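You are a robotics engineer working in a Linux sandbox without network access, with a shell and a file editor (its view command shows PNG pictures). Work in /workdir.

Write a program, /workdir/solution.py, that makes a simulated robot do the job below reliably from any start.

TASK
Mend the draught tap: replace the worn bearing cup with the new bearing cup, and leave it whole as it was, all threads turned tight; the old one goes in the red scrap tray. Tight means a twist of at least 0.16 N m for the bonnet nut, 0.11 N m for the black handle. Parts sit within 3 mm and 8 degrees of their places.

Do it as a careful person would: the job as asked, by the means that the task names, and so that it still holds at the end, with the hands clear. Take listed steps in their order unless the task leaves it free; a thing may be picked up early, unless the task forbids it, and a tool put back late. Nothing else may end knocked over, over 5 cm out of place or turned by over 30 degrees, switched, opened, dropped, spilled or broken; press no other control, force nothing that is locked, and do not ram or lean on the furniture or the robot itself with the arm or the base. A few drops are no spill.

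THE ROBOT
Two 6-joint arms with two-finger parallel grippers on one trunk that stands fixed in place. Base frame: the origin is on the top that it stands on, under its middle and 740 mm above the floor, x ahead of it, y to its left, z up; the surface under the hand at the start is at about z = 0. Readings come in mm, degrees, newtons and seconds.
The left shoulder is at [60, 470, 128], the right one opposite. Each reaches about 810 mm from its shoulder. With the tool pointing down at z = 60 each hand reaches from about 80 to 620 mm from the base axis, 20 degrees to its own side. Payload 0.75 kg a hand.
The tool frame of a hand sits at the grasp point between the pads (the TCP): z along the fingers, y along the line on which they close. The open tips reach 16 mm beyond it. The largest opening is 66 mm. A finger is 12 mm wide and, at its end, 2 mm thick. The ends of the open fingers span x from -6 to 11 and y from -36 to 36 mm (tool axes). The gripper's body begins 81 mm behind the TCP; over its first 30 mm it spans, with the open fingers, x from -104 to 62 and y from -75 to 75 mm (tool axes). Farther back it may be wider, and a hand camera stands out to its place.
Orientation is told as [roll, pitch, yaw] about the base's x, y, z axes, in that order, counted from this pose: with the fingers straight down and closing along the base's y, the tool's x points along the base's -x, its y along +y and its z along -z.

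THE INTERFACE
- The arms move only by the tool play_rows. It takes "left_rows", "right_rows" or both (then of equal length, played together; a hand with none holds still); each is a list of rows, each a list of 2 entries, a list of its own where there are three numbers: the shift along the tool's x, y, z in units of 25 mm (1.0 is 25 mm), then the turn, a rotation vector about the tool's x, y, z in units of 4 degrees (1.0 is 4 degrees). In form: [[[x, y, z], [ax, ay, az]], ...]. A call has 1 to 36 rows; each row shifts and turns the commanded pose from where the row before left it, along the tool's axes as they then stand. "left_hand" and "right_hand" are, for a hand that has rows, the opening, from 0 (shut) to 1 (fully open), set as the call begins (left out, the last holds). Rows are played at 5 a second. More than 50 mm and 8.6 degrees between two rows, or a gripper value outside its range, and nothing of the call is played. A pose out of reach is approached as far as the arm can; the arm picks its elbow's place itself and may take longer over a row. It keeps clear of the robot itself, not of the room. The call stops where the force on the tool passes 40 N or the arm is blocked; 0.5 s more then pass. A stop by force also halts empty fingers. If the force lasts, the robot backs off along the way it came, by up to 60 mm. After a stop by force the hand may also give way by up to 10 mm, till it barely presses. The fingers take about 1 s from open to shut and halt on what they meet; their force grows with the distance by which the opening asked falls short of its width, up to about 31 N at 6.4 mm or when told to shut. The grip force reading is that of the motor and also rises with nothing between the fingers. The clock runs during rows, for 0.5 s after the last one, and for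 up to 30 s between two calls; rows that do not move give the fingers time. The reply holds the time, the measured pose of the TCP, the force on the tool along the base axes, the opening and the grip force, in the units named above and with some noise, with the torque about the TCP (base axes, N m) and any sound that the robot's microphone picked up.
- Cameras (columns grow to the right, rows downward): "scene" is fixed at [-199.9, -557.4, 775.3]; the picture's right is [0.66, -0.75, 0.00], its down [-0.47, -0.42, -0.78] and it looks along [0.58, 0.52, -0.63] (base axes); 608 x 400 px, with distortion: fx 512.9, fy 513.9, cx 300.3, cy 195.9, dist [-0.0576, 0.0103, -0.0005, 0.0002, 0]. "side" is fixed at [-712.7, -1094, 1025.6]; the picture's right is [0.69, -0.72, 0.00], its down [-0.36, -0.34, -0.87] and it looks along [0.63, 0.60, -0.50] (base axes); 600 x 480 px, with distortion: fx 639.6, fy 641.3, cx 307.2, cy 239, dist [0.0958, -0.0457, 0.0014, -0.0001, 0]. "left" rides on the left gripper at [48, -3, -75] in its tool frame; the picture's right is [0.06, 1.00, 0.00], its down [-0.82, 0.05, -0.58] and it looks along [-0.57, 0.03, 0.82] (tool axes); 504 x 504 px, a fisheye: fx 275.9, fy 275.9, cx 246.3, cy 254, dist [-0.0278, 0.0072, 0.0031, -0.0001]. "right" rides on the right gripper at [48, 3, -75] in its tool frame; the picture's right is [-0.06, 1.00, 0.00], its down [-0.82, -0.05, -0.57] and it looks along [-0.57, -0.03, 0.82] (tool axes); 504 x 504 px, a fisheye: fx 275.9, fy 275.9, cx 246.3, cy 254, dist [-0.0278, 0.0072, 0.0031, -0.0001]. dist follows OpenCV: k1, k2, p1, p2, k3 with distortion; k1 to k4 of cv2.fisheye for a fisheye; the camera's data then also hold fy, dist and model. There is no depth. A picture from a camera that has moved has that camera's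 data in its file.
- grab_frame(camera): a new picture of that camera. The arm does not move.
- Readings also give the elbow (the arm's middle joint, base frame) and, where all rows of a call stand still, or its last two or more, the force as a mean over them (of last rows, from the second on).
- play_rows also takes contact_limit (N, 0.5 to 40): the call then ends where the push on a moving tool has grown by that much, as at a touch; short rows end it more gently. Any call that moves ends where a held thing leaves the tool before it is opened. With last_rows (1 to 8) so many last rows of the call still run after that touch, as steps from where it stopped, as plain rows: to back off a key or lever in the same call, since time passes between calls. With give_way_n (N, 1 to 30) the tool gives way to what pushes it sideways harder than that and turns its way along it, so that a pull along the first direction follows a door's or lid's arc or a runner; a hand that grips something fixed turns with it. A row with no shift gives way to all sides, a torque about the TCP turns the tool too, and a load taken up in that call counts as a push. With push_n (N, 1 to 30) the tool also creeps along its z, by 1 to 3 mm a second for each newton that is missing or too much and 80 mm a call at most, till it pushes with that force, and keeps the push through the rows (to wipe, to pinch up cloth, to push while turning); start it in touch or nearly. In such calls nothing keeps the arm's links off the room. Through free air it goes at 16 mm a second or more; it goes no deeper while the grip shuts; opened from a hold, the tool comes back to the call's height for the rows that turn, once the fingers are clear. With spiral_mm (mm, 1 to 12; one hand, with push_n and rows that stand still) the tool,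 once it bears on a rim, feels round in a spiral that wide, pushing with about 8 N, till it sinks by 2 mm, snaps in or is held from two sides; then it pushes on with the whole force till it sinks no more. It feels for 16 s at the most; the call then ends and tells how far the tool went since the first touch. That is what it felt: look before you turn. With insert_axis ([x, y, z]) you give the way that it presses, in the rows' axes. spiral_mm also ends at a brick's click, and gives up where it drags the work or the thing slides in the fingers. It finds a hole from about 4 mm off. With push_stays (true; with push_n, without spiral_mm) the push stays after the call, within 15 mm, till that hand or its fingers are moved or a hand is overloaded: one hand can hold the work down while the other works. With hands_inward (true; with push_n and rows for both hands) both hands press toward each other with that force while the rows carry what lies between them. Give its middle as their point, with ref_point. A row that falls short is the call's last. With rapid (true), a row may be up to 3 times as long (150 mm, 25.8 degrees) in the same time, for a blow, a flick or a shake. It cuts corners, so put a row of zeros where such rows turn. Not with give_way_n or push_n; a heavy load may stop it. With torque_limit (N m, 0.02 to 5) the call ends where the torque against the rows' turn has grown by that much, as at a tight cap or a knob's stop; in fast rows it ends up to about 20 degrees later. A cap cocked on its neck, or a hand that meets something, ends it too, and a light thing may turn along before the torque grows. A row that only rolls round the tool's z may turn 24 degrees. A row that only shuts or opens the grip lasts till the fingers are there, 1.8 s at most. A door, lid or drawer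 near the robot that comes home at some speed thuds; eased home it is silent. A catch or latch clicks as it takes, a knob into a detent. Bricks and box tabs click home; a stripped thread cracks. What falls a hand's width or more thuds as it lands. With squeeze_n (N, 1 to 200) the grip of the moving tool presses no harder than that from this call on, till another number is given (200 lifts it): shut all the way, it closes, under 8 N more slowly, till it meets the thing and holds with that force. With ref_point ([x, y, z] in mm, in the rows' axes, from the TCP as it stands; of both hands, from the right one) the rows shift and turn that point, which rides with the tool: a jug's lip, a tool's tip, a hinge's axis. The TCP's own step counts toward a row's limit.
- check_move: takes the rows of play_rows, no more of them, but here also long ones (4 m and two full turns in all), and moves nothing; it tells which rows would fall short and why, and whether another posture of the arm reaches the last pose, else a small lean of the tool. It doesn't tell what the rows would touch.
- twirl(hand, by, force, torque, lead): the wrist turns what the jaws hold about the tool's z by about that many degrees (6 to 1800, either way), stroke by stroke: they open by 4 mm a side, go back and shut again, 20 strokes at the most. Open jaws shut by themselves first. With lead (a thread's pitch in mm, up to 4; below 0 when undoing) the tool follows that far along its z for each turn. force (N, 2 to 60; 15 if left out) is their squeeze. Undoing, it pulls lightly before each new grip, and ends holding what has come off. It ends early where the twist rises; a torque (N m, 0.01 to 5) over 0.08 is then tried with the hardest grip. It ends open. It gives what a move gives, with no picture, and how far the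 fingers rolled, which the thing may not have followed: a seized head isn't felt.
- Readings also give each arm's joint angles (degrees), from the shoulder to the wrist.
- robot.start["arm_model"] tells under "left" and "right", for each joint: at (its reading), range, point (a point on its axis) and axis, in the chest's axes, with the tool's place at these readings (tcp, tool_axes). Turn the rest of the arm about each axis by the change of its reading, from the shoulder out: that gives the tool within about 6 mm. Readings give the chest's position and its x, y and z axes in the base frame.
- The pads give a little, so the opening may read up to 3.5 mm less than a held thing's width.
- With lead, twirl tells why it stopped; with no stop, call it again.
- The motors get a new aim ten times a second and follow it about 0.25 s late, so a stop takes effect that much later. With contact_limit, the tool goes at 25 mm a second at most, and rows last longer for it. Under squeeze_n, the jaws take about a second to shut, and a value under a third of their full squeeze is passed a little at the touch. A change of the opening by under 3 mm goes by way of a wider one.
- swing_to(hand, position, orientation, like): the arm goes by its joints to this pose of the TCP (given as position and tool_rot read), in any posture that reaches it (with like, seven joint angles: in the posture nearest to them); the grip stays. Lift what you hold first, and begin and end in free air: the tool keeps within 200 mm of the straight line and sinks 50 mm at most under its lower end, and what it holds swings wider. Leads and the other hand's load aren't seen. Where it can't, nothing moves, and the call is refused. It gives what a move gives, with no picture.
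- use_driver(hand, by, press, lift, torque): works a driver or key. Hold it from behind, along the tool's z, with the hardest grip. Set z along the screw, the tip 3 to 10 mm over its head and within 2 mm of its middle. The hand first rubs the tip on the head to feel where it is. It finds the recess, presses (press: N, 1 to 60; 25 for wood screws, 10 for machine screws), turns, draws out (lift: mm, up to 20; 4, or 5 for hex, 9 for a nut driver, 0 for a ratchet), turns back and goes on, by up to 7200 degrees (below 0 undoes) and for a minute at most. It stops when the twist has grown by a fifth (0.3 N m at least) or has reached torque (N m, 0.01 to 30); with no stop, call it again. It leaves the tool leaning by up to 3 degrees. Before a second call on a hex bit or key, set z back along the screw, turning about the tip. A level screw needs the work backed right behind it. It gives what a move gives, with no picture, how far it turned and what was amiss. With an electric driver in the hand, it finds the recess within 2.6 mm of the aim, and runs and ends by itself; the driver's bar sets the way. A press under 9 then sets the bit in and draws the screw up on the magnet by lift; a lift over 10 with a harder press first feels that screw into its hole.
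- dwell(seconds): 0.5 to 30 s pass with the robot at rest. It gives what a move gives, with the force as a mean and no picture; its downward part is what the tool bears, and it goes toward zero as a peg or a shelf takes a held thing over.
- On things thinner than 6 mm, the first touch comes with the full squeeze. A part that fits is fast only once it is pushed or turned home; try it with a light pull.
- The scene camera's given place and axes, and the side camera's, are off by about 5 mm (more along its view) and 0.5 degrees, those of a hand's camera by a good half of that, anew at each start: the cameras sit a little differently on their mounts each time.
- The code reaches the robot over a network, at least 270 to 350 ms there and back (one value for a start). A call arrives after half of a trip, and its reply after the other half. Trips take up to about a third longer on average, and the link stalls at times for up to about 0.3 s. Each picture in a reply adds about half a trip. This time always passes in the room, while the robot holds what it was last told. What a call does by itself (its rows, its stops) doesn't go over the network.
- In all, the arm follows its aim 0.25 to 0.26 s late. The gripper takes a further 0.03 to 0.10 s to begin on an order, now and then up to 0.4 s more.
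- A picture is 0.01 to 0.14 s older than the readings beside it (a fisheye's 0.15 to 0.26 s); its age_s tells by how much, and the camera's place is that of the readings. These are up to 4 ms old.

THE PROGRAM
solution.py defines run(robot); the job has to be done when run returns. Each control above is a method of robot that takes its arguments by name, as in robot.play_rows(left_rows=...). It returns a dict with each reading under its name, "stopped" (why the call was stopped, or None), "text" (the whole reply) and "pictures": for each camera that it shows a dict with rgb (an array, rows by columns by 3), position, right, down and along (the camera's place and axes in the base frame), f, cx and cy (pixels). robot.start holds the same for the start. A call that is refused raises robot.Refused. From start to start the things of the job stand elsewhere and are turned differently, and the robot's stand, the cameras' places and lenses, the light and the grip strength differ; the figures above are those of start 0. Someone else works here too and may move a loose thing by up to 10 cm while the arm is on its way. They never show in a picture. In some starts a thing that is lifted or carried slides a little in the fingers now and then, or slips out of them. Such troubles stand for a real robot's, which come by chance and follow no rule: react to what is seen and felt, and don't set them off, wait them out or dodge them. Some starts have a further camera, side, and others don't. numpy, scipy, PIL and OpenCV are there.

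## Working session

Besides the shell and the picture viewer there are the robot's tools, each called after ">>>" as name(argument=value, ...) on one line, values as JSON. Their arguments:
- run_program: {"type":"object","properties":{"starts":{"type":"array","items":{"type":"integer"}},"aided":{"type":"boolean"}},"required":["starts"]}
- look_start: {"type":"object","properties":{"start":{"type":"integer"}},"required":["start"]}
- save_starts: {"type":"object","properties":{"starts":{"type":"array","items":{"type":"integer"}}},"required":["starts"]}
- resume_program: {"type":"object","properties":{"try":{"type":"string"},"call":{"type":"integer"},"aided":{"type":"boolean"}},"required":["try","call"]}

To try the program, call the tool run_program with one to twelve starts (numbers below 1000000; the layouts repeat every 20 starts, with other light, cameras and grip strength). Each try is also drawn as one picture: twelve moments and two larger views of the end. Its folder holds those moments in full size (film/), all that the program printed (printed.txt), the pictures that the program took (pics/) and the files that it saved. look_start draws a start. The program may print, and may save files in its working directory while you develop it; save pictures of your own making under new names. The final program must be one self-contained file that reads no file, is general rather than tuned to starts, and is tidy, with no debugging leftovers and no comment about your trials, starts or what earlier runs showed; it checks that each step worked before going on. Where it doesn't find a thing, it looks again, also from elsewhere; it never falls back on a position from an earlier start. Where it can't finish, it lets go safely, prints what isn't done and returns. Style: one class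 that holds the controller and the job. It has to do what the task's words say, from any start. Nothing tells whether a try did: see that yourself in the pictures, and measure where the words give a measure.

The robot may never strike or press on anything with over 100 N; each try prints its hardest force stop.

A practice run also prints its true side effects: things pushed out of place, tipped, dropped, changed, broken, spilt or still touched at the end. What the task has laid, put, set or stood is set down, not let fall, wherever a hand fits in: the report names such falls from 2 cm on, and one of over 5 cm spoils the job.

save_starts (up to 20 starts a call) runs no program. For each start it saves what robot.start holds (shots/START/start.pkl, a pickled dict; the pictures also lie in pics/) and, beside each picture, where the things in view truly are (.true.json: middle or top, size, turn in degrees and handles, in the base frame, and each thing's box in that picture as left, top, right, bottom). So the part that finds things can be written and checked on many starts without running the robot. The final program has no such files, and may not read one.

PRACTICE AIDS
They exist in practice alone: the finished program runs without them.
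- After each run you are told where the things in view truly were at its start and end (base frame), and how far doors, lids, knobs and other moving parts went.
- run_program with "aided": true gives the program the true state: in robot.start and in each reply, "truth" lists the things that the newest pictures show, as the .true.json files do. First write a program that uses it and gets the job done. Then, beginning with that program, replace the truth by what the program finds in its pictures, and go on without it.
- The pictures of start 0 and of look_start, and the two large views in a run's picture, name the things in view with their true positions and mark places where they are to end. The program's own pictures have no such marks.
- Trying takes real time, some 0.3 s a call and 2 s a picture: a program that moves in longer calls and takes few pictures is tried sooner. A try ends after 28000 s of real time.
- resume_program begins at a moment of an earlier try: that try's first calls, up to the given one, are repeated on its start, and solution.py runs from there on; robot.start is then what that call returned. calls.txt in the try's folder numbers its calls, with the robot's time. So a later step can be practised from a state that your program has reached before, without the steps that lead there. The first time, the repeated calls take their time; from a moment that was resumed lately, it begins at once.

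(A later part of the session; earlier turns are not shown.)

```bash
cd /workdir; cat src/30_arm.py
```

```text
class TapMender:
    """The controller of both arms, and the job."""

    def __init__(self, robot):
        self.robot = robot
        self.arms = [make_arm(robot.start, hand) for hand in HANDS]
        self.note(robot.start)
        for arm in self.arms:
            arm.aim = arm.read
            mounted = make_view(robot.start["pictures"][arm.name]).pose @ np.linalg.inv(arm.camera)
            arm.camera_offset = mounted[:3, 3] - arm.read[:3, 3]
        self.steps = ([(self.strip, part) for part in (HANDLE, COLLAR, NUT, WASHER)] + [(self.scrap, WORN_CUP)]
                      + [(self.refit, part) for part in (NEW_CUP, WASHER, NUT, COLLAR, HANDLE)] + [(self.straighten, HANDLE)])
        self.work = None
        self.stack = {WORN_CUP, WASHER, NUT, COLLAR, HANDLE}
        self.places = {}
        self.barred = []
        self.last_seen = np.zeros(3)
        self.tray = None
        self.overviews = []
        self.table_votes, self.paper_votes = np.zeros((2,) + CHART.shape[:2])
        self.from_things = self.from_paper = np.full(CHART.shape[:2], 500.0)

    # ------------------------------------------------------------ readings and rows

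    def note(self, reply):
        for arm in self.arms:
            if arm.name + "_position" in reply:
                turn = Rotation.from_euler("xyz", reply[arm.name + "_tool_rot"], degrees=True).as_matrix()
                arm.read = frame(turn @ FINGERS_DOWN, reply[arm.name + "_position"])
                coarse = np.radians(np.array(reply[arm.name + "_joint angles"])[JOINTS])
                fine = inverse(arm, arm.read, coarse)
                arm.joints = coarse if fine is None else fine
                arm.opening = reply[arm.name + "_opening"]
                arm.force = np.array(reply[arm.name + "_force"])
                arm.twist = reply[arm.name + "_torque"][2]

    def call(self, control, **arguments):
        reply = getattr(self.robot, control)(**arguments)
        self.note(reply)
        return reply

    def base(self):
        """Where the robot's base is on the bench."""
        return base_pose(self.arms[0], self.arms[0].errors)

    def tool(self, arm):
        """Where the tool truly is on the bench."""
        return true_tool(arm, arm.joints, arm.errors)

    def foot(self, arm):
        """Where the held part's foot is on the bench."""
        return (self.tool(arm) @ arm.hold)[:3, 3]

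    def play(self, arm, aims, opening=None):
        """Play one row for each aim. A stop, or the loss of the held part, is a mishap."""
        options = {} if opening is None else {arm.name + "_hand": float(np.clip(opening / FULL_OPENING, 0, 1))}
        arm.parked = False
        for first in range(0, len(aims), 36):
            rows = []
            for aim in aims[first:first + 36]:
                step, arm.aim = np.linalg.inv(arm.aim) @ aim, aim
                rows.append([(step[:3, 3] / 25).tolist(), (np.degrees(rotvec(step[:3, :3])) / 4).tolist()])
            stopped = self.call("play_rows", **{arm.name + "_rows": rows}, **options)["stopped"]
            if stopped:
                arm.aim = arm.read
            if arm.part and arm.opening < arm.width - 5:
                part, arm.part = arm.part, None
                self.last_seen = self.foot(arm)
                raise Mishap(f"the {part.name} left the fingers")
            if stopped:
                self.barred.append(self.tool(arm))
                raise Mishap(f"the {arm.name} arm was stopped: {stopped}")

    def shift(self, arm, shift, pace=10):
        self.play(arm, line(arm.aim, shifted(arm.aim, shift), pace))

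    def roll(self, arm, degrees, pitch=0.0, pace=23.9, rest=0):
        """Roll about the tool's axis, anticlockwise from above, rising by a pitch for each turn."""
        count = int(np.ceil(abs(degrees) / pace + 1e-6))
        aims = [arm.aim @ frame(rotation(-UP * np.radians(angle)), -UP * pitch * angle / 360)
                for angle in np.linspace(0, degrees, count + 1)[1:]]
        self.play(arm, aims + aims[-1:] * rest)

    def rolled(self, arm):
        """How far the wrist is rolled, anticlockwise from above, in degrees."""
        return arm.side * np.degrees(arm.joints[5])

    # ------------------------------------------------------------ moves on the bench

    def aim_for(self, arm, pose):
        joints = joints_for(arm, pose, arm.joints)
        if joints is None:
            raise Mishap(f"a pose is out of the {arm.name} arm's reach")
        return forward(arm, joints)[0]

    def tool_for(self, arm, point, yaw):
        """The tool pose that brings the TCP, or the held part's foot, upright to a point."""
        if arm.part is None:
            return within_reach(arm, upright(point, yaw))
        return within_reach(arm, frame(rotation(UP * np.radians(yaw)), point) @ np.linalg.inv(arm.hold), point)

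    def move(self, arm, pose, offset=None, pace=20):
        """Go to a bench pose in a straight line, with the aim set off by what the arm is known to miss."""
        aim = nudged(self.aim_for(arm, pose), arm.droop if offset is None else offset)
        self.play(arm, line(arm.aim, aim, pace))

    def rise(self, arm, height, pace=12):
        """Go straight up until the TCP is at this height."""
        pose = self.tool(arm)
        pivot = self.foot(arm) if arm.part else pose[:3, 3]
        lift = UP * max(0, height - pose[2, 3])
        self.move(arm, within_reach(arm, shifted(pose, lift), pivot + lift), arm.droop - arm.drag, pace)

    def settle_at(self, arm, pose, within=0.7, tries=4):
        """Come to rest at a bench pose, correcting the aim by what the readings still miss."""
        goal = self.aim_for(arm, pose)
        for _ in range(tries):
            aim = nudged(goal, arm.droop)
            self.play(arm, line(arm.aim, aim, 7) + shrinking_spiral(arm, aim))
            miss = difference(goal, arm.read)
            if miss[5] < -4 and arm.force[2] > 11:
                raise Mishap(f"the {arm.name} hand meets something on its way down")
            arm.droop = arm.droop + miss * [0.7, 0.7, 0.7, 1, 1, 1]
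            if np.linalg.norm(miss[3:] * [1, 1, 0.5]) < within:
                break

    def lower_to(self, arm, pose, top=20, within=1.5):
        """Come down on a bench pose in steps, each of which corrects what the one before missed.
        Gives the offset with which the aim should go on downward. A pose that is not reached stays barred;
        it is no mishap where the table stops the fingertips a little short."""
        def above(height):
            pivot = (pose @ arm.hold if arm.part else pose)[:3, 3] + UP * height
            return within_reach(arm, shifted(pose, UP * height), pivot)
        self.barred.append(pose)
        self.settle_at(arm, above(top), within)
        on_table = pose[2, 3] < 90
        offset = arm.droop + arm.drag * on_table
        for step, height in enumerate((10, 4) + (0,) * 7):
            self.move(arm, above(height), offset, 5)
            miss = difference(self.aim_for(arm, above(height)), arm.read)
            offset = offset + miss * [0.3, 0.3, 0.3, 0.8, 0.8, 0.6] * (1 if height else 0.7)
            if height == 4 and on_table:
                arm.drag = offset - arm.droop
            slack = 1.5 + 0.25 * step
            if height == 0 and (arm.part or (abs(miss[5]) < slack and level_distance(miss[3:], 0) < slack + 0.5)):
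                self.barred.pop()
                return offset
        if not on_table or abs(miss[5]) > 7 or level_distance(miss[3:], 0) > 5:
            raise Mishap(f"the {arm.name} hand does not come to its place")
        return offset

    def feel_down(self, arm, height):
        """Go on down in small steps until the held part rests, as it should at this height, then ease off.
        The less the hand bears and the higher it is, the more steps it must stand still for."""
        heights = [self.foot(arm)[2]]
        lowest = height - max(12, self.tool(arm)[2, 3] - TIP - heights[0])
        while arm.force[2] < 17:
            still = 6 if arm.force[2] < 3.5 else 3 if heights[-1] > height + 2.5 else 2
            if len(heights) > still and heights[-1 - still] - heights[-1] < 1.6:
                break
            self.shift(arm, -2.5 * UP)
            heights.append(self.foot(arm)[2])
            if heights[-1] < lowest:
                raise Mishap(f"the {arm.part.name} found no rest")
        self.shift(arm, 5 * UP)

    def room(self, points, without=None):
        """How far each point is from the things on the table, apart from one part. The leaflet leans away from the robot."""
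        base, height = self.base(), points[..., 2]
        posts = [(np.zeros(3), 17, 125), (np.zeros(3), 13, 212 if HANDLE in self.stack else LEVER_TOP), (base[:3, 3], 60, 1000)]
        posts += [([x, 0, 0], 22, 92) for x in (-27, 25, 42)] + [([62, y, 0], 6, 94) for y in range(-24, 25, 8)]
        posts += [(foot, part.radius, part.height) for part, foot in self.places.items() if part is not without]
        solids = [(level_distance(points, foot) - radius, top) for foot, radius, top in posts]
        solids += [(on_chart(self.from_things, points), 32),
                   (on_chart(self.from_paper, points - 0.45 * height[..., None] * base[:3, 0]), 270)]
        return np.min([np.where((aside > 0) & (height > top), np.hypot(aside, height - top), np.maximum(aside, height - top))
                       for aside, top in solids], 0)

    def bars(self, pose):
        """How often the hand has been stopped near this pose."""
        return sum(rows_needed(pose, other, 8) < 3 for other in self.barred)

    def hand_points(self, arm):
        points = gripper_points(arm.opening)
        if arm.part is None:
            return points
        return np.vstack([points, apply(arm.hold, circle(arm.part.radius, 0, np.arange(6)))])

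    def travel(self, arm, pose, opening=None):
        """Go to a pose in the open along the clearest of some routes."""
        goal = posture(arm, pose)
        if goal is None:
            raise Mishap(f"a pose is out of the {arm.name} arm's reach")
        ends, points, best = (self.tool(arm), pose), self.hand_points(arm), None
        heights = np.array([0, 100, 180]) + arm.hold[2, 3] if arm.part else (0, 130, 200, 260)
        for height, back in itertools.product(heights, (0, 110)) if arm.oriented else [(0, 0)]:
            corners = [posture(arm, within_reach(arm, shifted(end, UP * shortfall(end[2, 3], height)
                                                              + back * unit((shoulder(arm) - end[:3, 3]) * [1, 1, 0]))))
                       for end in ends if back or end[2, 3] < height]
            if any(corner is None for corner in corners):
                continue
            route = [arm.joints]
            for corner in corners + [goal]:
                route += joint_line(arm, route[-1], corner, 30 if arm.part else 40) + [corner]
            tools = [true_tool(arm, joints, arm.errors) for joints in route]
            swept = np.array([apply(tool, points) for tool in tools])
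            gaps = np.minimum(self.room(swept), swept[..., 2] + 10).min(1)
            cost = (shortfall(gaps, 45) ** 2 + 3 * shortfall(gaps, 20) ** 2 + 15).sum() + 3000 * sum(map(self.bars, tools))
            if best is None or cost < best[0]:
                best = (cost, route)
        aims = [nudged(forward(arm, joints)[0], arm.droop) for joints in best[1][1:]]
        self.play(arm, line(arm.aim, aims[0], 45) + aims[1:], opening)

    def before_chest(self, arm, x, y, z, yaw):
        """A bench pose given in the base frame, with y and yaw counted toward the arm's own side."""
        return within_reach(arm, base_pose(arm, arm.errors) @ upright([x, arm.side * y, z], arm.side * yaw))

    def park(self, arm):
        if not arm.parked:
            self.travel(arm, self.before_chest(arm, 280, 440, 300, 0))
            arm.parked = True

    def use(self, arm):
        """Clear the bench of the other arm, and let this one learn its errors if it has not yet."""
        self.park(self.other(arm))
        if arm.oriented and not arm.studied:
            self.study(arm)
        return arm

    def other(self, arm):
        return next(other for other in self.arms if other is not arm)

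    # ------------------------------------------------------------ looking

    def picture(self, arm):
        """A picture from the hand's camera, once the arm has come to rest."""
        view = make_view(self.call("grab_frame", camera=arm.name)["pictures"][arm.name])
        fine = inverse(arm, shifted(view.pose @ np.linalg.inv(arm.camera), -arm.camera_offset), arm.joints)
        view.joints, view.opening = arm.joints if fine is None else fine, arm.opening
        return view

    def look(self, arm):
        view = self.picture(arm)
        locate(arm, view)
        return view

    def chart(self, view):
        """Add what a picture shows of the free table, the leaflet and the tray to the chart."""
        pixels = project(view, CHART)
        colour = sample(view.colour, pixels)
        seen = in_picture(view, pixels) & (level_distance(CHART, view.pose[:3, 3]) < 1.9 * view.pose[2, 3])
        self.table_votes += seen & is_table(colour)
        self.paper_votes += seen & has_tint(colour, WHITE)
        if self.tray is None:
            self.spot_tray(view)
        apart = (level_distance(CHART, 0) > 85) & (level_distance(CHART, self.base()[:3, 3]) > 160)
        white = ndimage.binary_closing((self.paper_votes > self.table_votes) & apart, iterations=2)
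        paper = ndimage.binary_dilation(ndimage.binary_opening(white, iterations=4), iterations=3, mask=white)
        plate = ((CHART[..., :2] > PLATE[0:4:2]) & (CHART[..., :2] < PLATE[1:4:2])).all(-1)
        self.from_things = distance_to(ndimage.binary_opening(self.table_votes == 0) | plate)
        self.from_paper = distance_to(paper) - distance_to(~paper)
        self.overviews.append(view)

    def spot_tray(self, view):
        """Take the tray's place from a picture, if it shows there."""
        self.tray = find_tray(view)
        if self.tray is not None:
            self.table_votes[level_distance(CHART, self.tray) < 50] = 0

    def orient(self, arm):
        """Look round from above until the camera's mount is known and the tap is found."""
        self.use(arm)
        views, mounted = [], False
        for place in LOOKOUTS:
            self.travel(arm, self.before_chest(arm, *place))
            views.append(self.picture(arm))
            mounted = mounted or (len(views) >= 3 and fit_mount(arm, views))
            if mounted and find_tap(arm, views):
                arm.oriented = True
                for view in views:
                    self.chart(view)
                return
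        raise Unfinished(f"the {arm.name} hand's camera did not find the tap")

    def study(self, arm):
        """Look at the tap's plate from several sides and heights to learn the arm's errors."""
        home = shoulder(arm)
        beyond = shortfall(530, level_distance(home, 0))
        seen = 0
        for bearing, distance, height in ((0, 150, 230), (0, 165, 100), (45, 155, 150), (20, 150, 220),
                                          (-40, 160, 135), (-35, 150, 230)):
            angle = np.arctan2(home[1], home[0]) + arm.side * np.radians(bearing)
            self.travel(arm, self.tool_for(arm, circle(distance + beyond / 2, height, angle), np.degrees(angle) + 180))
            view = self.look(arm)
            seen += view.fit is not None
            self.chart(view)
        if seen < 3:
            raise Unfinished(f"the {arm.name} hand's camera cannot make out the tap's plate")
        arm.studied = True
```

```bash
cd /workdir; head -c 28000 src/40_job.py
```

```text
    # ------------------------------------------------------------ gripping

    def shut_on(self, arm, part, width):
        self.play(arm, [arm.aim], opening=0)
        if abs(arm.opening - width) > 3:
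            raise Mishap(f"the fingers did not close on the {part.name}")
        arm.part, arm.width = part, width

    def grip(self, arm, part, foot, view=None):
        """Take hold of a part whose foot stands here, as a picture just taken shows it or else by the arm's model."""
        error = np.zeros(6) if view is None else difference(view.tool, self.tool(arm))
        self.shut_on(arm, part, part.width)
        tool, height = nudged(self.tool(arm), error), min(part.grip, 0.6 * part.height)
        arm.hold = held_pose(apply(np.linalg.inv(tool), foot + UP * height), UP @ tool[:3, :3], height)

    def let_go(self, arm, gap=26):
        opening, arm.part = arm.opening + gap, None
        self.play(arm, [arm.aim], opening=opening)

    def check_hold(self, arm):
        """See how the part lies in the fingers; gives the picture."""
        view = self.look(arm)
        arm.hold = find_held(view, arm.part, arm.hold)
        return view

    def grip_pose(self, arm, part, foot, yaw):
        """The tool pose around a standing part; a thin ring is taken by the middle of the fingertips."""
        pose = upright(foot + UP * part.grip, yaw) @ frame(origin=[0 if part.thread else -2, 0, 0])
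        return off_table(within_reach(arm, pose, foot + UP * part.height / 2), part)

    def stance(self, arm, part, pose, spare=28):
        """A score for a pose of the hand round a part, with so much opening to spare: high where the hand has room,
        the joints are at ease, the fingertips are level and nothing has barred the way before."""
        joints, points = posture(arm, pose), gripper_points(2 * part.radius + spare)
        if joints is None:
            return -np.inf
        gap, tips = self.room(apply(pose, points), part), points[:, 2] > -25
        strain = shortfall(np.r_[joints[[2, 4]], arm.limits[4, 1] - joints[4]], [0.35, 0.8, 0.35]).sum()
        return (min(gap[~tips].min(), 30) + np.interp(gap[tips].min(), [0, 5, 12], [-12, 2.5, 6]) - 2 * abs(joints[5])
                - 50 * strain - 150 * abs(pose[2, 1]) - 20 * self.bars(pose))

    def best_grip(self, arm, part, foot):
        """The score and the yaw of the clearest and most upright way to stand the hand round a part."""
        poses = {yaw: self.grip_pose(arm, part, foot, yaw) for yaw in range(-180, 180, 15)}
        return max((self.stance(arm, part, pose) - 0.6 * lean_of(pose), yaw) for yaw, pose in poses.items())

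    def best_tilt(self, arm, part, middle, ways):
        """The score, yaw and tilt of the best of some ways to take a part by its middle. An untilted hand may lean."""
        poses = {way: tilted(part, middle, *way) for way in ways}
        return max((self.stance(arm, part, pose if tilt else within_reach(arm, pose, middle), 16), yaw, tilt)
                   for (yaw, tilt), pose in poses.items())

    def best_arm(self, part, foot):
        return max(self.arms, key=lambda arm: self.best_grip(arm, part, foot)[0] + 10 * (arm is self.work))

    # ------------------------------------------------------------ on the table

    def free_spot(self, *arms, clearance=60, reach=545):
        """A free place on the table near the tap that these arms reach well."""
        cost = (np.abs(level_distance(CHART, 0) - 150) + 6 * shortfall(self.room(CHART), clearance)
                + 2 * shortfall(self.from_paper, 160) + 4 * shortfall(level_distance(CHART, self.base()[:3, 3]), 200))
        for arm in arms:
            span = level_distance(CHART, shoulder(arm))
            cost += 0.3 * span + 4 * (shortfall(reach, span) + shortfall(span, 270))
        return CHART[np.unravel_index(cost.argmin(), cost.shape)]

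    def spots(self, view, part, near, reach):
        """What spot_part gives, less what lies on the tap, the leaflet or another part."""
        others = [(foot, other.radius + 4) for other, foot in self.places.items() if other.name != part.name]
        return [(score, foot) for score, foot in spot_part(view, part, near, reach)
                if on_chart(self.from_paper, foot) > 10
                and all(level_distance(foot, other) > gap for other, gap in others + [(np.zeros(3), 45)])]

    def find_part(self, view, part, near):
        return confirm_part(view, part, [near] + [foot for _, foot in self.spots(view, part, near, 140)])

    def sightings(self, shapes, views):
        """Places where these pictures may show one of these shapes, likeliest first."""
        spots, places = [spot for view in views for shape in shapes for spot in self.spots(view, shape, np.zeros(3), 600)], []
        while len(places) < 3:
            weights = [sum(score ** 3 for score, other in spots if level_distance(foot, other) < 20) + own ** 3
                       for own, foot in spots]
            if max(weights, default=0) < 0.2:
                break
            places.append(spots[int(np.argmax(weights))][1])
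            spots = [spot for spot in spots if level_distance(spot[1], places[-1]) >= 25]
        return places

    def look_over(self, arm, part, place):
        over = place * [1, 1, 0] + UP * (130 + 80 * (level_distance(place, 0) < 120))
        self.travel(self.use(arm), self.grip_pose(arm, part, over, self.best_grip(arm, part, over)[1]), opening=FULL_OPENING)
        return self.look(arm)

    def search(self, part):
        """Places where a part may stand or lie: seen from over where it was last, then from all round."""
        shapes = (part, lump(part))
        yield from self.sightings(shapes, [self.look_over(self.best_arm(part, self.last_seen), part, self.last_seen)])[:1]
        for arm in (self.work, self.other(self.work)):
            self.use(arm)
            views = []
            for place in LOOKOUTS:
                self.travel(arm, self.before_chest(arm, *place), opening=FULL_OPENING)
                views.append(self.look(arm))
                self.chart(views[-1])
            yield from self.sightings(shapes, views)

    def examine(self, arm, part, near):
        """What how_it_lies makes of a place, seen from three sides."""
        over = near + UP * (80 + 18 * (level_distance(near, 0) < 115))
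        yaw, views = self.best_grip(arm, part, over)[1], []
        for turn in (0, 60, -60, 120, -120):
            pose = self.grip_pose(arm, part, over, yaw + turn)
            if len(views) < 3 and (turn == 0 or self.stance(arm, part, pose) > 5):
                self.travel(arm, pose, opening=FULL_OPENING)
                views.append(self.look(arm))
        spots = self.sightings((part, lump(part)), views)
        for spot in [spot for spot in spots if level_distance(spot, near) < 50] + [near]:
            found = how_it_lies(views, part, spot)
            if found:
                return found
        return None

    def turn_over(self, arm, part, middle, axis):
        """Turn a part that lies or stands on its head by a quarter, with the hand tilted to one side and then to
        the other, and put it down in the open. Where the hand has no room for that, the part is only moved,
        if need be by its ends. Gives the part's new axis."""
        del self.places[part]
        spot, lies = self.free_spot(arm, clearance=130, reach=480), abs(axis[2]) < 0.5
        ways, width = ways_across(axis, TILT, -TILT), part.width
        score, yaw, tilt = self.best_tilt(arm, part, middle, (ways[0], ways[-1]) if lies and part.thread else ways)
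        turns = bool(score > (28 if level_distance(middle, spot) > 25 else 10))
        if not turns:
            score, yaw, tilt = self.best_tilt(arm, part, middle, ways_across(axis, 0, 25, -25))
            endwise = self.best_tilt(arm, part, middle, ways_across(np.cross(axis, UP), 0, 25, -25))
            if lies and part is not HANDLE and endwise[0] > score + 12:
                (_, yaw, tilt), width = endwise, part.height - 1
        pose = off_table(within_reach(arm, tilted(part, middle, yaw, tilt), middle), part)
        self.travel(arm, within_reach(arm, shifted(pose, 60 * UP), middle + 60 * UP), opening=2 * part.radius + 16)
        self.lower_to(arm, pose)
        self.shut_on(arm, part, width)
        tool, height = self.tool(arm), (part.height if lies == turns else part.width + 1) / 2
        arm.hold = held_pose(apply(np.linalg.inv(tool), middle), UP @ tool[:3, :3] * [-1 if turns else 1, 0, 1], height)
        self.rise(arm, 75)
        yaw = max(range(-180, 180, 15), key=lambda yaw: sum(
            self.best_tilt(arm, part, spot + UP * height, [(yaw, tilt)])[0] for tilt in (TILT, -TILT)))
        self.travel(arm, self.tool_for(arm, spot + UP * 40, yaw))
        self.set_down(arm, spot, yaw)
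        return self.tool(arm)[:3, :3] @ (axis @ tool[:3, :3])

    def stand_up(self, part, near):
        """Look closely at a place and turn the part there onto its foot. Tells whether the part is there."""
        expected, arm = np.zeros(3), self.best_arm(part, near)
        for _ in range(8):
            found = self.examine(self.use(arm), part, near)
            if not found and not expected.any():
                return False
            if not found:
                break
            middle, axis = found
            self.places[part] = self.last_seen = middle * [1, 1, 0]
            if axis[2] > 0.5:
                return True
            mine, others = (self.best_tilt(one, part, middle, ways_across(axis, 0))[0] for one in (arm, self.other(arm)))
            if others > mine + 20:
                arm = self.other(arm)
            else:
                expected = self.turn_over(arm, part, middle, -axis if axis[:2] @ expected[:2] < -0.5 else axis)
                arm = self.best_arm(part, self.places[part])
            near = self.places[part]
        raise Mishap(f"the {part.name} does not stay standing")

    def whereabouts(self, part):
        """Places where a part stands: where it was left, else where a search finds it and stands it up."""
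        if part in self.places:
            yield self.places[part]
            self.last_seen = self.places.pop(part)
        for near in self.search(part):
            if self.stand_up(part, near):
                yield self.places[part]
                del self.places[part]

    def close_in(self, part, foot, taker):
        """Follow a part with the camera and grip it. Gives the arm, or None where the part is not there."""
        arm = None
        for tries in range(9):
            if arm is None:
                arm = self.use(taker or self.best_arm(part, foot))
                yaw = self.best_grip(arm, part, foot)[1]
                self.travel(arm, self.grip_pose(arm, part, foot + UP * 75, yaw), opening=2 * part.radius + 28)
                seen = self.find_part(self.look(arm), part, foot)
                if seen is None:
                    return None
                moved, foot = level_distance(seen, foot), seen
                self.places[part] = foot
                if moved > 4:
                    arm = None
                    continue
            self.lower_to(arm, self.grip_pose(arm, part, foot, yaw))
            view = self.look(arm)
            seen = self.find_part(view, part, foot)
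            if seen is not None:
                self.places[part] = foot = seen
                miss = difference(self.grip_pose(arm, part, foot, yaw), view.tool)[3:] @ rotation(UP * np.radians(yaw))
                if (np.abs(miss) < np.array([1.8, 3.5, 2.5]) * np.clip(tries / 2, 1, 2.2)).all():
                    self.grip(arm, part, foot, view)
                    return arm
            if seen is None or level_distance(miss, 0) > 8:
                self.rise(arm, part.grip + 75)
                arm = None
        raise Mishap(f"the hand did not get round the {part.name}")

    def pick_up(self, part, taker=None):
        for foot in self.whereabouts(part):
            arm = self.close_in(part, foot, taker)
            if arm:
                self.rise(arm, part.grip + 45)
                self.check_hold(arm)
                self.places.pop(part)
                return arm
        raise Unfinished(f"the {part.name} was not found")

    def hover(self, arm, spot):
        """Carry the held part to above a place; gives the yaw to set it down with."""
        yaw = self.best_grip(arm, arm.part, spot)[1]
        self.travel(arm, self.tool_for(arm, spot + UP * 60, yaw))
        return yaw

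    def set_down(self, arm, spot, yaw):
        """Lower the held part until it stands, let go and draw back; gives a picture of it."""
        part = arm.part
        self.lower_to(arm, self.tool_for(arm, spot + UP * 7, yaw), within=4)
        self.feel_down(arm, spot[2])
        if self.foot(arm)[2] > spot[2] + 12:
            raise Mishap(f"something is in the way of the {part.name}")
        self.places[part] = self.foot(arm) * [1, 1, 0]
        self.let_go(arm)
        self.rise(arm, part.grip + 70)
        return self.look(arm)

    def put_aside(self, arm, *takers):
        """Stand the held part on a free place of the table."""
        part, spot = arm.part, self.free_spot(arm, *takers)
        yaw = self.hover(arm, spot)
        self.check_hold(arm)
        seen = self.find_part(self.set_down(arm, spot, yaw), part, self.places[part])
        if seen is None:
            raise Mishap(f"the {part.name} does not stand where it was put")
        self.places[part] = seen

    # ------------------------------------------------------------ at the tap

    def at_tap(self, arm, aside, back, height):
        """The pose, looking across the tap, with the TCP or the held part's foot off the lever's axis by so much."""
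        return self.tool_for(arm, np.array([-aside, arm.side * back, height], float), -90 * arm.side)

    def reach_round(self, arm, part):
        """Stand the open fingers around a part on the tap; the handle is entered from the side."""
        pose = self.grip_pose(arm, part, UP * part.seat, -90 * arm.side)
        if part is HANDLE:
            self.travel(arm, self.at_tap(arm, 0, 85, pose[2, 3]), opening=FULL_OPENING)
            self.move(arm, pose)
            self.look(arm)
            self.settle_at(arm, pose)
        else:
            self.travel(arm, self.at_tap(arm, 0, 0, LEVER_TOP + 35), opening=2 * part.radius + 28)
            self.look(arm)
            self.lower_to(arm, pose)

    def leave_tap(self, arm):
        """Draw the open hand back from the tap."""
        if HANDLE in self.stack:
            self.roll(arm, self.side_roll(arm))
            self.move(arm, self.at_tap(arm, 0, 85, self.tool(arm)[2, 3]))
        else:
            self.rise(arm, LEVER_TOP + 25)

    def side_roll(self, arm):
        """The roll that makes the hand look across the tap."""
        return arm.side * np.degrees(posture(arm, self.at_tap(arm, 0, 0, LEVER_TOP))[5]) - self.rolled(arm)

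    def regrip(self, arm, roll, recentre=False):
        """Open, roll the wrist to this angle, and shut again on the same part."""
        part, hold = arm.part, arm.hold
        self.let_go(arm, 22)
        self.roll(arm, roll - self.rolled(arm))
        if recentre:
            self.look(arm)
            self.settle_at(arm, upright(UP * (part.seat + part.grip + 3), bearing_of(-self.tool(arm)[:3, 0])), 1.0, 2)
        self.grip(arm, part, UP * part.seat)
        arm.hold = hold

    def unscrew(self, arm):
        """Undo the held part stroke by stroke until a light pull lifts it."""
        part, turned = arm.part, 0
        while turned < part.thread.run + 2400:
            self.regrip(arm, -ROLL_END)
            self.roll(arm, 2 * ROLL_END, PITCH)
            turned += 2 * ROLL_END
            if turned > part.thread.run + 200:
                aim, before = arm.aim, arm.read[2, 3]
                while arm.aim[2, 3] < aim[2, 3] + 22 and arm.force[2] > -10:
                    self.shift(arm, 6 * UP, 3)
                    if arm.read[2, 3] > before + 5:
                        return
                self.play(arm, line(arm.aim, aim, 4))
        raise Unfinished(f"the {part.name} does not come off")

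    def take_off(self, part):
        """Take the topmost part off the tap."""
        arm = self.use(self.work)
        self.reach_round(arm, part)
        self.grip(arm, part, UP * part.seat)
        if part.thread:
            self.unscrew(arm)
        self.rise(arm, LEVER_TOP + 18 + arm.hold[2, 3], 8)
        self.stack.remove(part)
        return arm

    def find_lever(self, arm):
        """See from three sides where the tip of the loose lever leans to."""
        self.travel(arm, self.at_tap(arm, 0, 25, LEVER_TOP + 25), opening=FULL_OPENING)
        tips = []
        for turn in (0, 35, -35):
            yaw = turn - 90 * arm.side
            self.move(arm, self.tool_for(arm, circle(-25, 162, np.radians(yaw)), yaw))
            tip, support = fit_upright(hues(self.look(arm)), LEVER, np.zeros(3), 3.5)
            tips.append(tip * [1, 1, 0] * (support > 0.4))
        self.rise(arm, LEVER_TOP + 25)
        return np.median(tips, 0)

    def feel_round(self, arm, pose, height):
        """Where the held part has stopped above this height, press toward the pose in widening circles.
        Tells whether it has sunk."""
        aim, angles = nudged(self.aim_for(arm, pose), arm.droop), np.linspace(0, 2 * np.pi, 8, endpoint=False)
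        radius = 2
        while radius < 9 and self.foot(arm)[2] > height:
            if radius > 2 and arm.force[2] < 4:
                aim = shifted(aim, -2.5 * UP)
            radius += 1
            self.play(arm, line(arm.aim, aim, 10)[:-1] + [shifted(aim, step) for step in circle(radius, 0, angles)])
        if radius > 2:
            self.play(arm, [shifted(aim, step) for step in circle(np.linspace(radius, 0, 16), 0, np.tile(angles, 2))])
        return self.foot(arm)[2] <= height

    def thread_on(self, arm, tip):
        """Slide the held part over the lever's tip and down until it rests."""
        def at_height(place, height):
            return self.tool_for(arm, place + UP * height, -90 * arm.side)
        part, axis = arm.part, np.zeros(3)
        mouth, rest = 0, part.seat
        if part.thread:
            mouth, rest = part.thread.mouth, part.seat + (part.thread.run + 170) * PITCH / 360
        entry = LEVER_TOP - mouth
        self.travel(arm, self.at_tap(arm, 70, 0, LEVER_TOP + 22))
        self.check_hold(arm)
        self.move(arm, at_height(tip, LEVER_TOP + 22))
        for _ in range(2):
            offset = self.lower_to(arm, at_height(tip, entry + 2), mouth + 18, 0.7)
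            self.move(arm, at_height(tip, entry - 9), offset, 2.5)
            if self.feel_round(arm, at_height(tip, entry - 9), entry - 3.5):
                break
        else:
            raise Mishap(f"the {part.name} does not go over the lever's tip")
        if rest + 5 < self.foot(arm)[2]:
            self.move(arm, at_height(axis, rest + 5), offset, 5)
        self.feel_down(arm, rest)
        if not self.feel_round(arm, at_height(axis, rest - 2), rest + (6 if part in (WASHER, COLLAR) else 3.5)):
            raise Mishap(f"the {part.name} does not come down to its seat")

    def tighten(self, arm, run):
        """Screw the held part down, briskly for so many degrees and then by feel, until its twist is reached."""
        part, turned, idle, twists = arm.part, 0, [], []
        self.regrip(arm, ROLL_END, True)
        while turned < part.thread.run + 1200:
            left = self.rolled(arm) + ROLL_END
            if left < 12:
                self.regrip(arm, ROLL_END)
                twists = []
                continue
            step = 4 if twists and twists[-1] > 0.06 else np.clip(run - turned, 12, min(left, 165))
            self.roll(arm, -step, PITCH, 16, 3)
            turned += step
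            twists.append(arm.twist - np.median(idle or [0.08]))
            if twists[-1] < 0.06:
                idle.append(arm.twist)
            if np.mean(twists[-2:]) > part.thread.twist or (len(twists) > 14 and min(twists[-14:]) > 0.06):
                if max(twists) < part.thread.twist - 0.06:
                    raise Mishap(f"the fingers slip on the {part.name} before it is tight")
                self.roll(arm, 12)
                return
        raise Mishap(f"the {part.name} does not get tight")

    # ------------------------------------------------------------ the steps

    def strip(self, part):
        """Take a part off the tap and stand it on the table."""
        if part in self.stack:
            self.put_aside(self.take_off(part))
        elif part not in self.places:
            self.put_aside(self.pick_up(part))

    def seek_tray(self):
        """Look round until the tray's place is known."""
        for arm, place in itertools.product((self.work, self.other(self.work)), LOOKOUTS):
            if self.tray is None:
                self.travel(self.use(arm), self.before_chest(arm, *place))
                self.chart(self.look(arm))
        if self.tray is None:
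            raise Unfinished("the scrap tray was not found")

    def in_tray(self, part, view):
        """Whether the part is in the tray, as a picture from over the tray shows it."""
        self.spot_tray(view)
        self.seek_tray()
        return shows_in_tray(view, part, self.tray)

    def scrap(self, part):
        """Put the worn part into the tray, by way of the table where only the other arm reaches the tray."""
        self.seek_tray()
        if part not in self.stack and self.in_tray(part, self.look_over(self.best_arm(part, self.tray), part, self.tray)):
            return
        arm = self.take_off(part) if part in self.stack else self.pick_up(part)
        for _ in range(5):
            self.seek_tray()
            taker = self.best_arm(part, self.tray)
            if taker is not arm and level_distance(self.tray, shoulder(arm)) > 655:
                self.put_aside(self.use(arm), taker)
                arm = self.pick_up(part, taker)
            expected, yaw = self.tray, self.hover(self.use(arm), self.tray + UP * 4)
            self.spot_tray(self.check_hold(arm))
            if self.tray is not None and level_distance(expected, self.tray) < 20:
                if not self.in_tray(part, self.set_down(arm, self.tray + UP * 4, yaw)):
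                    raise Mishap(f"the {part.name} does not show in the tray")
                return
        raise Mishap("the tray did not stay put")

    def refit(self, part):
        """Put a part back on the tap."""
        arm, run = self.work, 0
        if part in self.stack:
            self.reach_round(self.use(arm), part)
            self.grip(arm, part, UP * part.seat)
        else:
            tip = self.find_lever(self.use(arm))
            taker = self.pick_up(part)
            if taker is not arm or lean_of(arm.hold) > 6:
                self.put_aside(taker, arm)
                self.pick_up(part, arm)
            self.thread_on(arm, tip)
            self.stack.add(part)
            run = part.thread.run if part.thread else 0
        if part.thread:
            self.tighten(arm, run)
        self.let_go(arm, 40 if part.thread else 26)
        self.leave_tap(arm)

    def straighten(self, part):
        """Pinch the handle from two sides until it stands over its place."""
        arm = self.use(self.work)
        for _ in range(4):
            self.travel(arm, self.at_tap(arm, 0, 45, part.seat + part.grip + 30), opening=FULL_OPENING)
            foot, support = fit_upright(self.look(arm), part, UP * part.seat, 6)
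            if support > 0.4 and level_distance(foot, 0) < 1.8:
                return
            self.reach_round(arm, part)
            for turn in (90, -90):
                self.grip(arm, part, UP * part.seat)
                self.let_go(arm, 40)
                self.roll(arm, arm.side * turn)
            self.leave_tap(arm)
        raise Unfinished(f"the {part.name} does not stand straight")

    def free_hands(self):
        """Stand on the table what a hand carries, and bring the hands into the open."""
        for arm in sorted(self.arms, key=lambda arm: arm.parked):
            if arm.part and arm.part not in self.stack:
                self.rise(arm, LEVER_TOP + 18 + arm.hold[2, 3])
                self.put_aside(self.use(arm))
            elif level_distance(self.tool(arm)[:3, 3], 0) < 25:
                self.let_go(arm, 30)
                self.leave_tap(arm)
            elif not arm.parked:
                self.let_go(arm, 20)
                self.rise(arm, 110)

    def recover(self, part):
        """Free the hands, and feel whether a part that was last at the tap sits on it."""
        self.free_hands()
        self.last_seen = self.places.pop(part, self.last_seen)
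        if part in self.stack or level_distance(self.last_seen, 0) < 40:
            arm = self.use(self.work)
            self.stack.add(part)
            self.reach_round(arm, part)
            self.play(arm, [arm.aim], opening=0)
            found = abs(arm.opening - part.width) < 3
            self.let_go(arm, 40 if part.thread else 26)
            self.leave_tap(arm)
            if not found:
                self.stack.remove(part)

    def attempt(self, step, part):
        """Do a step, and after a mishap recover and do it again."""
        trouble, self.last_seen = None, np.zeros(3)
        for _ in range(7):
            try:
                if trouble:
                    self.recover(part)
                return step(part)
            except Mishap as mishap:
                trouble = str(mishap)
                print(f"Trying again: {trouble}.")
        raise Unfinished(trouble)

    def mend(self):
        for arm in self.arms:
            self.orient(arm)
        self.work = self.use(min(self.arms, key=lambda arm: level_distance(shoulder(arm), 0)))
        for foot in self.sightings([NEW_CUP], self.overviews)[:1]:
            self.places[NEW_CUP] = foot
        while self.steps:
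            self.attempt(*self.steps[0])
            del self.steps[0]
        self.park(self.work)

    def give_up(self, trouble):
        """Let go safely and say what is left to do."""
        print(f"Giving up: {trouble}.")
        print("Not done:", ", ".join(f"{step.__name__} the {part.name}" for step, part in self.steps) or "clear the hands")
        try:
            if self.work:
                self.free_hands()
                for arm in self.arms:
                    self.park(arm)
        except (Mishap, Unfinished, self.robot.Refused) as further:
            print(f"The hands may not be clear: {further}.")


def run(robot):
    mender = TapMender(robot)
    try:
        mender.mend()
    except (Mishap, Unfinished, robot.Refused) as trouble:
        mender.give_up(trouble)
```

```bash
cd /workdir; tail -c +28001 src/40_job.py; cat dev/build.sh; cat dev/core.py; cat dev/hooks.py; cat dev/z1.py
```

```text
#!/bin/bash
# build.sh [extra] : development build with logging ; build.sh final : the clean program
cd /workdir
if [ "$1" = final ]; then cat src/*.py > solution.py; else cat src/*.py dev/hooks.py ${1:+dev/$1} > solution.py; fi
python3 -c "import ast;ast.parse(open('solution.py').read())"; python3 -m pyflakes solution.py 2>/dev/null | head
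import glob,pickle,json,os
for f in sorted(glob.glob('/workdir/src/[0-2]*.py')): exec(compile(open(f).read(),f,'exec'))
np.set_printoptions(linewidth=200,suppress=True,precision=2)
def rpy(v): return Rotation.from_euler('xyz',v,degrees=True).as_matrix()@FINGERS_DOWN
def hview(arm,st,pic):
    h=arm.name; v0=make_view(st['pictures'][h]); off=(v0.pose@np.linalg.inv(arm.camera))[:3,3]-st[h+'_position']
    v=make_view(pic); T=v.pose@np.linalg.inv(arm.camera); T[:3,3]-=off; v.joints=inverse(arm,T,arm.joints); v.rgb=pic['rgb']; return v
def save(f,rgb): cv2.imwrite(f,np.ascontiguousarray(rgb[:,:,::-1]))
def truth(S):
    d={}
    for f in glob.glob(f'/workdir/shots/{S}/pics/*.true.json'):
        for t in json.load(open(f))['things']: d[t['name']]=t
    return d
def lv(f):
    """load a dev view"""
    f=f if f.startswith('/') else '/workdir/runs/'+f
    f=f[:-4] if f.endswith(('.png','.pkl')) else f
    d=pickle.load(open(f+'.pkl','rb')); rgb=cv2.imread(f+'.png')[:,:,::-1]
    v=make_view(dict(d['pic'],rgb=rgb)); v.pose=d['pose']; v.tool=d['tool']; v.rgb=rgb; v.opening=d['opening']; v.name=f.split('/')[-2].replace('_start','s')+'/'+f.split('/')[-1]
    v.truth={t['name']:t for t in (d['truth'] or [])}; v.d=d
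    return v
def overlay(v,centre,half,curves=(),pts=(),size=500,gamma=0.7):
    c=np.round(centre).astype(int); S=size/(2*half)
    M=np.array([[S,0,-(c[0]-half)*S],[0,S,-(c[1]-half)*S]],float)
    im=cv2.warpAffine((255*(v.rgb/255.)**gamma).astype(np.uint8),M,(size,size),flags=cv2.INTER_CUBIC)
    for cv_ in curves:
        p=(cv_-(c-half))*S
        for q in p: cv2.circle(im,tuple(np.round(q).astype(int).tolist()),1,(0,255,255),-1)
    for ps in pts:
        for q in (ps-(c-half))*S: cv2.circle(im,tuple(np.round(q).astype(int).tolist()),1,(255,0,255),-1)
    im=np.ascontiguousarray(im[::-1,::-1]); cv2.putText(im,v.name,(3,14),0,0.5,(255,255,0),1); return im
def sheet(ims,cols=3,f='/workdir/dev/a.png'):
    ims=list(ims)
    while len(ims)%cols: ims.append(ims[0]*0)
    save(f,np.vstack([np.hstack(ims[i:i+cols]) for i in range(0,len(ims),cols)]))
PARTS={p.name:p for p in (NEW_CUP,WORN_CUP,WASHER,NUT,COLLAR,HANDLE)}
def tfoot(v,name):
    t=v.truth.get(name)
    return None if t is None else np.r_[np.array(t['centre'][:2])-v.d['origin'],t['foot_top_z'][0]]
def views(pat): return [lv(f) for f in sorted(glob.glob('/workdir/runs/'+pat+'.pkl'))]


import pickle, time, os, traceback
np.set_printoptions(linewidth=200, suppress=True, precision=1)
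_fit_held, _confirm_part, _fit_upright = fit_held, confirm_part, fit_upright
DEV = None
_log = open('log.txt', 'w', buffering=1)
_print = print
_trace = open('trace.txt', 'w', buffering=1)
def print(*a, **k):
    _print(*a, **k, file=_log)
    if a and str(a[0]).startswith(('Trying', 'Giving', 'Not done', 'Traceback')): _print(*a)


def truth_foot(name):
    t = DEV.T.get(name)
    if t is None or DEV.origin is None: return None
    return np.r_[np.array(t['centre'][:2]) - DEV.origin, t['foot_top_z'][0]]


def fit_held(view, part, expected):
    hold, sup = _fit_held(view, part, expected)
    t = truth_foot(part.name) if part.name in view.truth else None
    print(f'    held {part.name} sup {sup:.2f} exp', expected[:3, 3], 'fit', hold[:3, 3], 'tilt %.1f' % np.degrees(difference(hold, expected)[1]), '' if t is None else f'true {apply(np.linalg.inv(view.tool), t)} tilt {DEV.T[part.name]["tilt"]}')
    return hold, sup


def confirm_part(view, part, guesses):
    foot = _confirm_part(view, part, guesses)
    print(f'    find {part.name} near', guesses[0], '->', foot, 'true', truth_foot(part.name) if part.name in view.truth else '')
    return foot


def fit_upright(view, part, foot, reach, rise=0.3):
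    f, sup = _fit_upright(view, part, foot, reach, rise)
    if part is LEVER or foot[2] > 50:
        t = DEV.T.get('ball lever' if part is LEVER else part.name, {})
        print(f'    fit {part.name}', f, 'sup %.2f' % sup, t.get('centre'), t.get('tilt'), t.get('yaw'))
    return f, sup


_how_it_lies = how_it_lies
def how_it_lies(views, part, near):
    r = _how_it_lies(views, part, near)
    t = DEV.T.get(part.name)
    print('    lies', part.name, 'near', near, '->', r, 'true', t and DEV.origin is not None and (np.r_[np.array(t['centre'][:2]) - DEV.origin, t['centre'][2]], t['tilt'], t['yaw']))
    return r


class Dev(TapMender):
    ncall = 0; t = 0; origin = None; depth = 0

    def __init__(self, robot):
        global DEV
        DEV = self; self.T = {}; self.stackname = []
        TapMender.__init__(self, robot)
        for t in robot.start.get('truth', []):
            if t['name'] in ('black handle', 'bonnet nut'): self.origin = np.array(t['centre'][:2])

    def call(self, control, **a):
        r = TapMender.call(self, control, **a)
        self.ncall += 1; self.last = r
        if 'truth' in r: self.T.update({t['name']: t for t in r['truth']})
        if control != 'grab_frame':
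            self.t = r['t']
            for arm in self.arms:
                if arm.name + '_rows' in a:
                    R = base_pose(arm, arm.errors)[:3, :3]; d = difference(arm.aim, arm.read)
                    _trace.write(f'{self.ncall} {"/".join(self.stackname[-2:])} {arm.name[0]} n={len(a[arm.name + "_rows"])} tool {self.tool(arm)[:3, 3]} aim-read {R @ d[3:]} rot {np.degrees(R @ d[:3])} op {arm.opening} F {r[arm.name + "_force"]} q {np.degrees(arm.joints)}\n')
            extra = [l for l in r['text'].split('\n') if not l.startswith(('left', 'right', 'chest', 't:', 'stops so far'))]
            if r['stopped'] or 'push_n' in a or any(l.strip() for l in extra):
                print(f'  ! [{self.ncall} t={r["t"]}]', {k: v for k, v in a.items() if 'rows' not in k}, ' '.join(extra)[:300])
                if r['stopped']:
                    for arm in self.arms:
                        if arm.name + '_rows' in a: print('    at', self.tool(arm)[:3, 3], 'open', arm.opening, 'ff', r[arm.name + '_finger_force'], 'F', r[arm.name + '_force'], 'T', r[arm.name + '_torque'], arm.part and self.T.get(arm.part.name))
        return r

    def picture(self, arm):
        view = TapMender.picture(self, arm)
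        view.raw = self.last['pictures'][arm.name]; view.truth = {t['name']: t for t in self.last.get('truth', [])}
        view.name = f'v{self.ncall:03d}_{arm.name[0]}_' + ([n for n in self.stackname if n not in ('lower_to', 'settle_at')] or [''])[-1]
        cv2.imwrite(view.name + '.png', view.raw['rgb'][:, :, ::-1])
        self.dump(arm, view)
        return view

    def dump(self, arm, view):
        pickle.dump(dict(pic={k: v for k, v in view.raw.items() if k != 'rgb'}, pose=view.pose, tool=getattr(view, 'tool', None), joints=view.joints, hand=arm.name,
                         opening=arm.opening, errors=arm.errors, bench=arm.bench, truth=list(view.truth.values()), origin=self.origin,
                         part=arm.part and arm.part.name, hold=arm.hold, places={p.name: f for p, f in self.places.items()}), open(view.name + '.pkl', 'wb'))

    def look(self, arm):
        view = TapMender.look(self, arm)
        self.dump(arm, view)
        if self.stackname[-1:] == ['study']: print(view.fit and (view.fit.support, round(float(np.linalg.norm(view.fit.change[3:])), 1)), end=' ')
        return view

    def chart(self, view):
        TapMender.chart(self, view)
        im = np.dstack([np.clip(self.from_paper, 0, 255), np.clip(self.from_things * 2, 0, 255), 255 * (self.table_votes == 0)]).astype(np.uint8)
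        cv2.imwrite('chart.png', cv2.resize(im[::-1, ::-1], None, fx=3, fy=3, interpolation=0))

    def roll(self, arm, degrees, pitch=0.0, pace=23.9, rest=0):
        TapMender.roll(self, arm, degrees, pitch, pace, rest)
        if rest: print(f'{degrees:.0f}:{100 * arm.twist:.0f}'.replace('-12:', ''), end=' '); self.turned -= degrees
        elif pitch: print('    stroke', self.tool(arm)[:3, 3], 'Tz', arm.twist, 'open', arm.opening)

    def sightings(self, shapes, views):
        r = TapMender.sightings(self, shapes, views)
        t = self.T.get(shapes[0].name)
        print('    sightings', shapes[0].name, len(views), *r, 'true', t and self.origin is not None and (np.r_[np.array(t['centre'][:2]) - self.origin, t['centre'][2]], t['tilt']))
        return r

    def lower_to(self, arm, pose, *a, **k):
        n = self.ncall
        o = TapMender.lower_to(self, arm, pose, *a, **k)
        print(f'    lower n={self.ncall - n}', pose[:3, 3], 'miss', difference(pose, self.tool(arm)) * [57, 57, 57, 1, 1, 1], 'droop', arm.droop[3:], 'drag', arm.drag[3:], 'lean %.1f' % lean_of(pose))
        return o

    def feel_down(self, arm, most):
        n = self.ncall; z = self.foot(arm)
        ok = TapMender.feel_down(self, arm, most)
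        print(f'    feel n={self.ncall - n}', z, '->', self.foot(arm), 'F', self.last[arm.name + '_force'])
        return ok

    def feel_round(self, arm, pose, height):
        n = self.ncall; z = self.foot(arm)
        try: return TapMender.feel_round(self, arm, pose, height)
        finally: print(f'    round n={self.ncall - n}', z, '->', self.foot(arm) if arm.part else None, 'F', self.last.get(arm.name + '_force'))

    def tighten(self, arm, run):
        self.turned = 0
        try: TapMender.tighten(self, arm, run)
        finally: print('\n    TURNED', round(self.turned), 'at', self.tool(arm)[:3, 3], [(k, self.T[k]['foot_top_z'][0], self.T[k]['yaw'], self.T[k]['tilt']) for k in (arm.part and arm.part.name, 'ball lever') if k in self.T])

    def grip(self, arm, part, foot, view=None):
        p0 = self.tool(arm)[:3, 3]
        try: TapMender.grip(self, arm, part, foot, view)
        finally:
            if self.stackname[-1] != 'regrip': print(f'    grip {part.name} open', arm.opening, 'force', self.last[arm.name + '_finger_force'], 'hold', arm.hold[:3, 3] if arm.part else None, 'crept', self.tool(arm)[:3, 3] - p0)


def traced(name, loud):
    f = getattr(Dev, name)
    def g(self, *a, **k):
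        if loud: print(f'{"  " * (loud - 1)}{name} [{self.ncall} t={self.t:.0f}]', *[getattr(x, 'name', x) for x in a if not callable(x)])
        self.stackname.append(name)
        try: return f(self, *a, **k)
        finally: self.stackname.pop()
    g.__name__ = name
    setattr(Dev, name, g)


for _n, _l in dict(orient=1, study=1, strip=1, scrap=1, refit=1, straighten=1, take_off=2, put_aside=2, pick_up=2, close_in=2, thread_on=2, tighten=2, start_thread=0, find_lever=0,
                   set_down=2, regrip=0, lower_to=0, settle_at=0, travel=0, rise=0, feel_down=0, feel_round=0, check_hold=0, reach_round=0, seek_tray=0, recover=1, give_up=1, look_over=2, examine=2, turn_over=2, stand_up=2).items():
    if hasattr(TapMender, _n): traced(_n, _l)


def run(robot):
    s = Dev(robot)
    try:
        try: s.mend()
        except (Mishap, Unfinished, robot.Refused) as e:
            print(traceback.format_exc()); s.give_up(e)
    except Exception: print(traceback.format_exc())
    print('end', s.ncall, s.t, 'cpu %.0f' % time.process_time())


_Dev_play = Dev.play
def _play(self, arm, aims, opening=None):
    key = (arm.part and arm.part.name, self.steps[0][0].__name__ if self.steps else '')
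    if not hasattr(self, 'drops'):
        self.rng = np.random.default_rng(int(abs(self.robot.start['left_position'][0] * self.robot.start['right_position'][2]) * 100) + int(self.robot.start['pictures']['left']['rgb'].sum()))
        choices = [(p.name, 'strip') for p in (HANDLE, COLLAR, NUT, WASHER)] + [(WORN_CUP.name, 'scrap')] + [(p.name, 'refit') for p in (NEW_CUP, WASHER, NUT, COLLAR, HANDLE)]
        self.drops = [choices[k] for k in self.rng.choice(10, 4, replace=False)]
        print('DROPS', self.drops)
    if key in self.drops and self.stackname[-1] == 'travel' and 'turn_over' not in self.stackname and len(aims) > 4:
        self.drops.remove(key)
        k = int(self.rng.integers(1, len(aims)))
        _Dev_play(self, arm, aims[:k], opening)
        part, arm.part = arm.part, None
        print('DROPPING', key, 'at', self.foot(arm))
        _Dev_play(self, arm, aims[k:k + 2], part.width + 10)
        arm.part = part
        return _Dev_play(self, arm, [arm.aim], 0)
    return _Dev_play(self, arm, aims, opening)
Dev.play = _play
```

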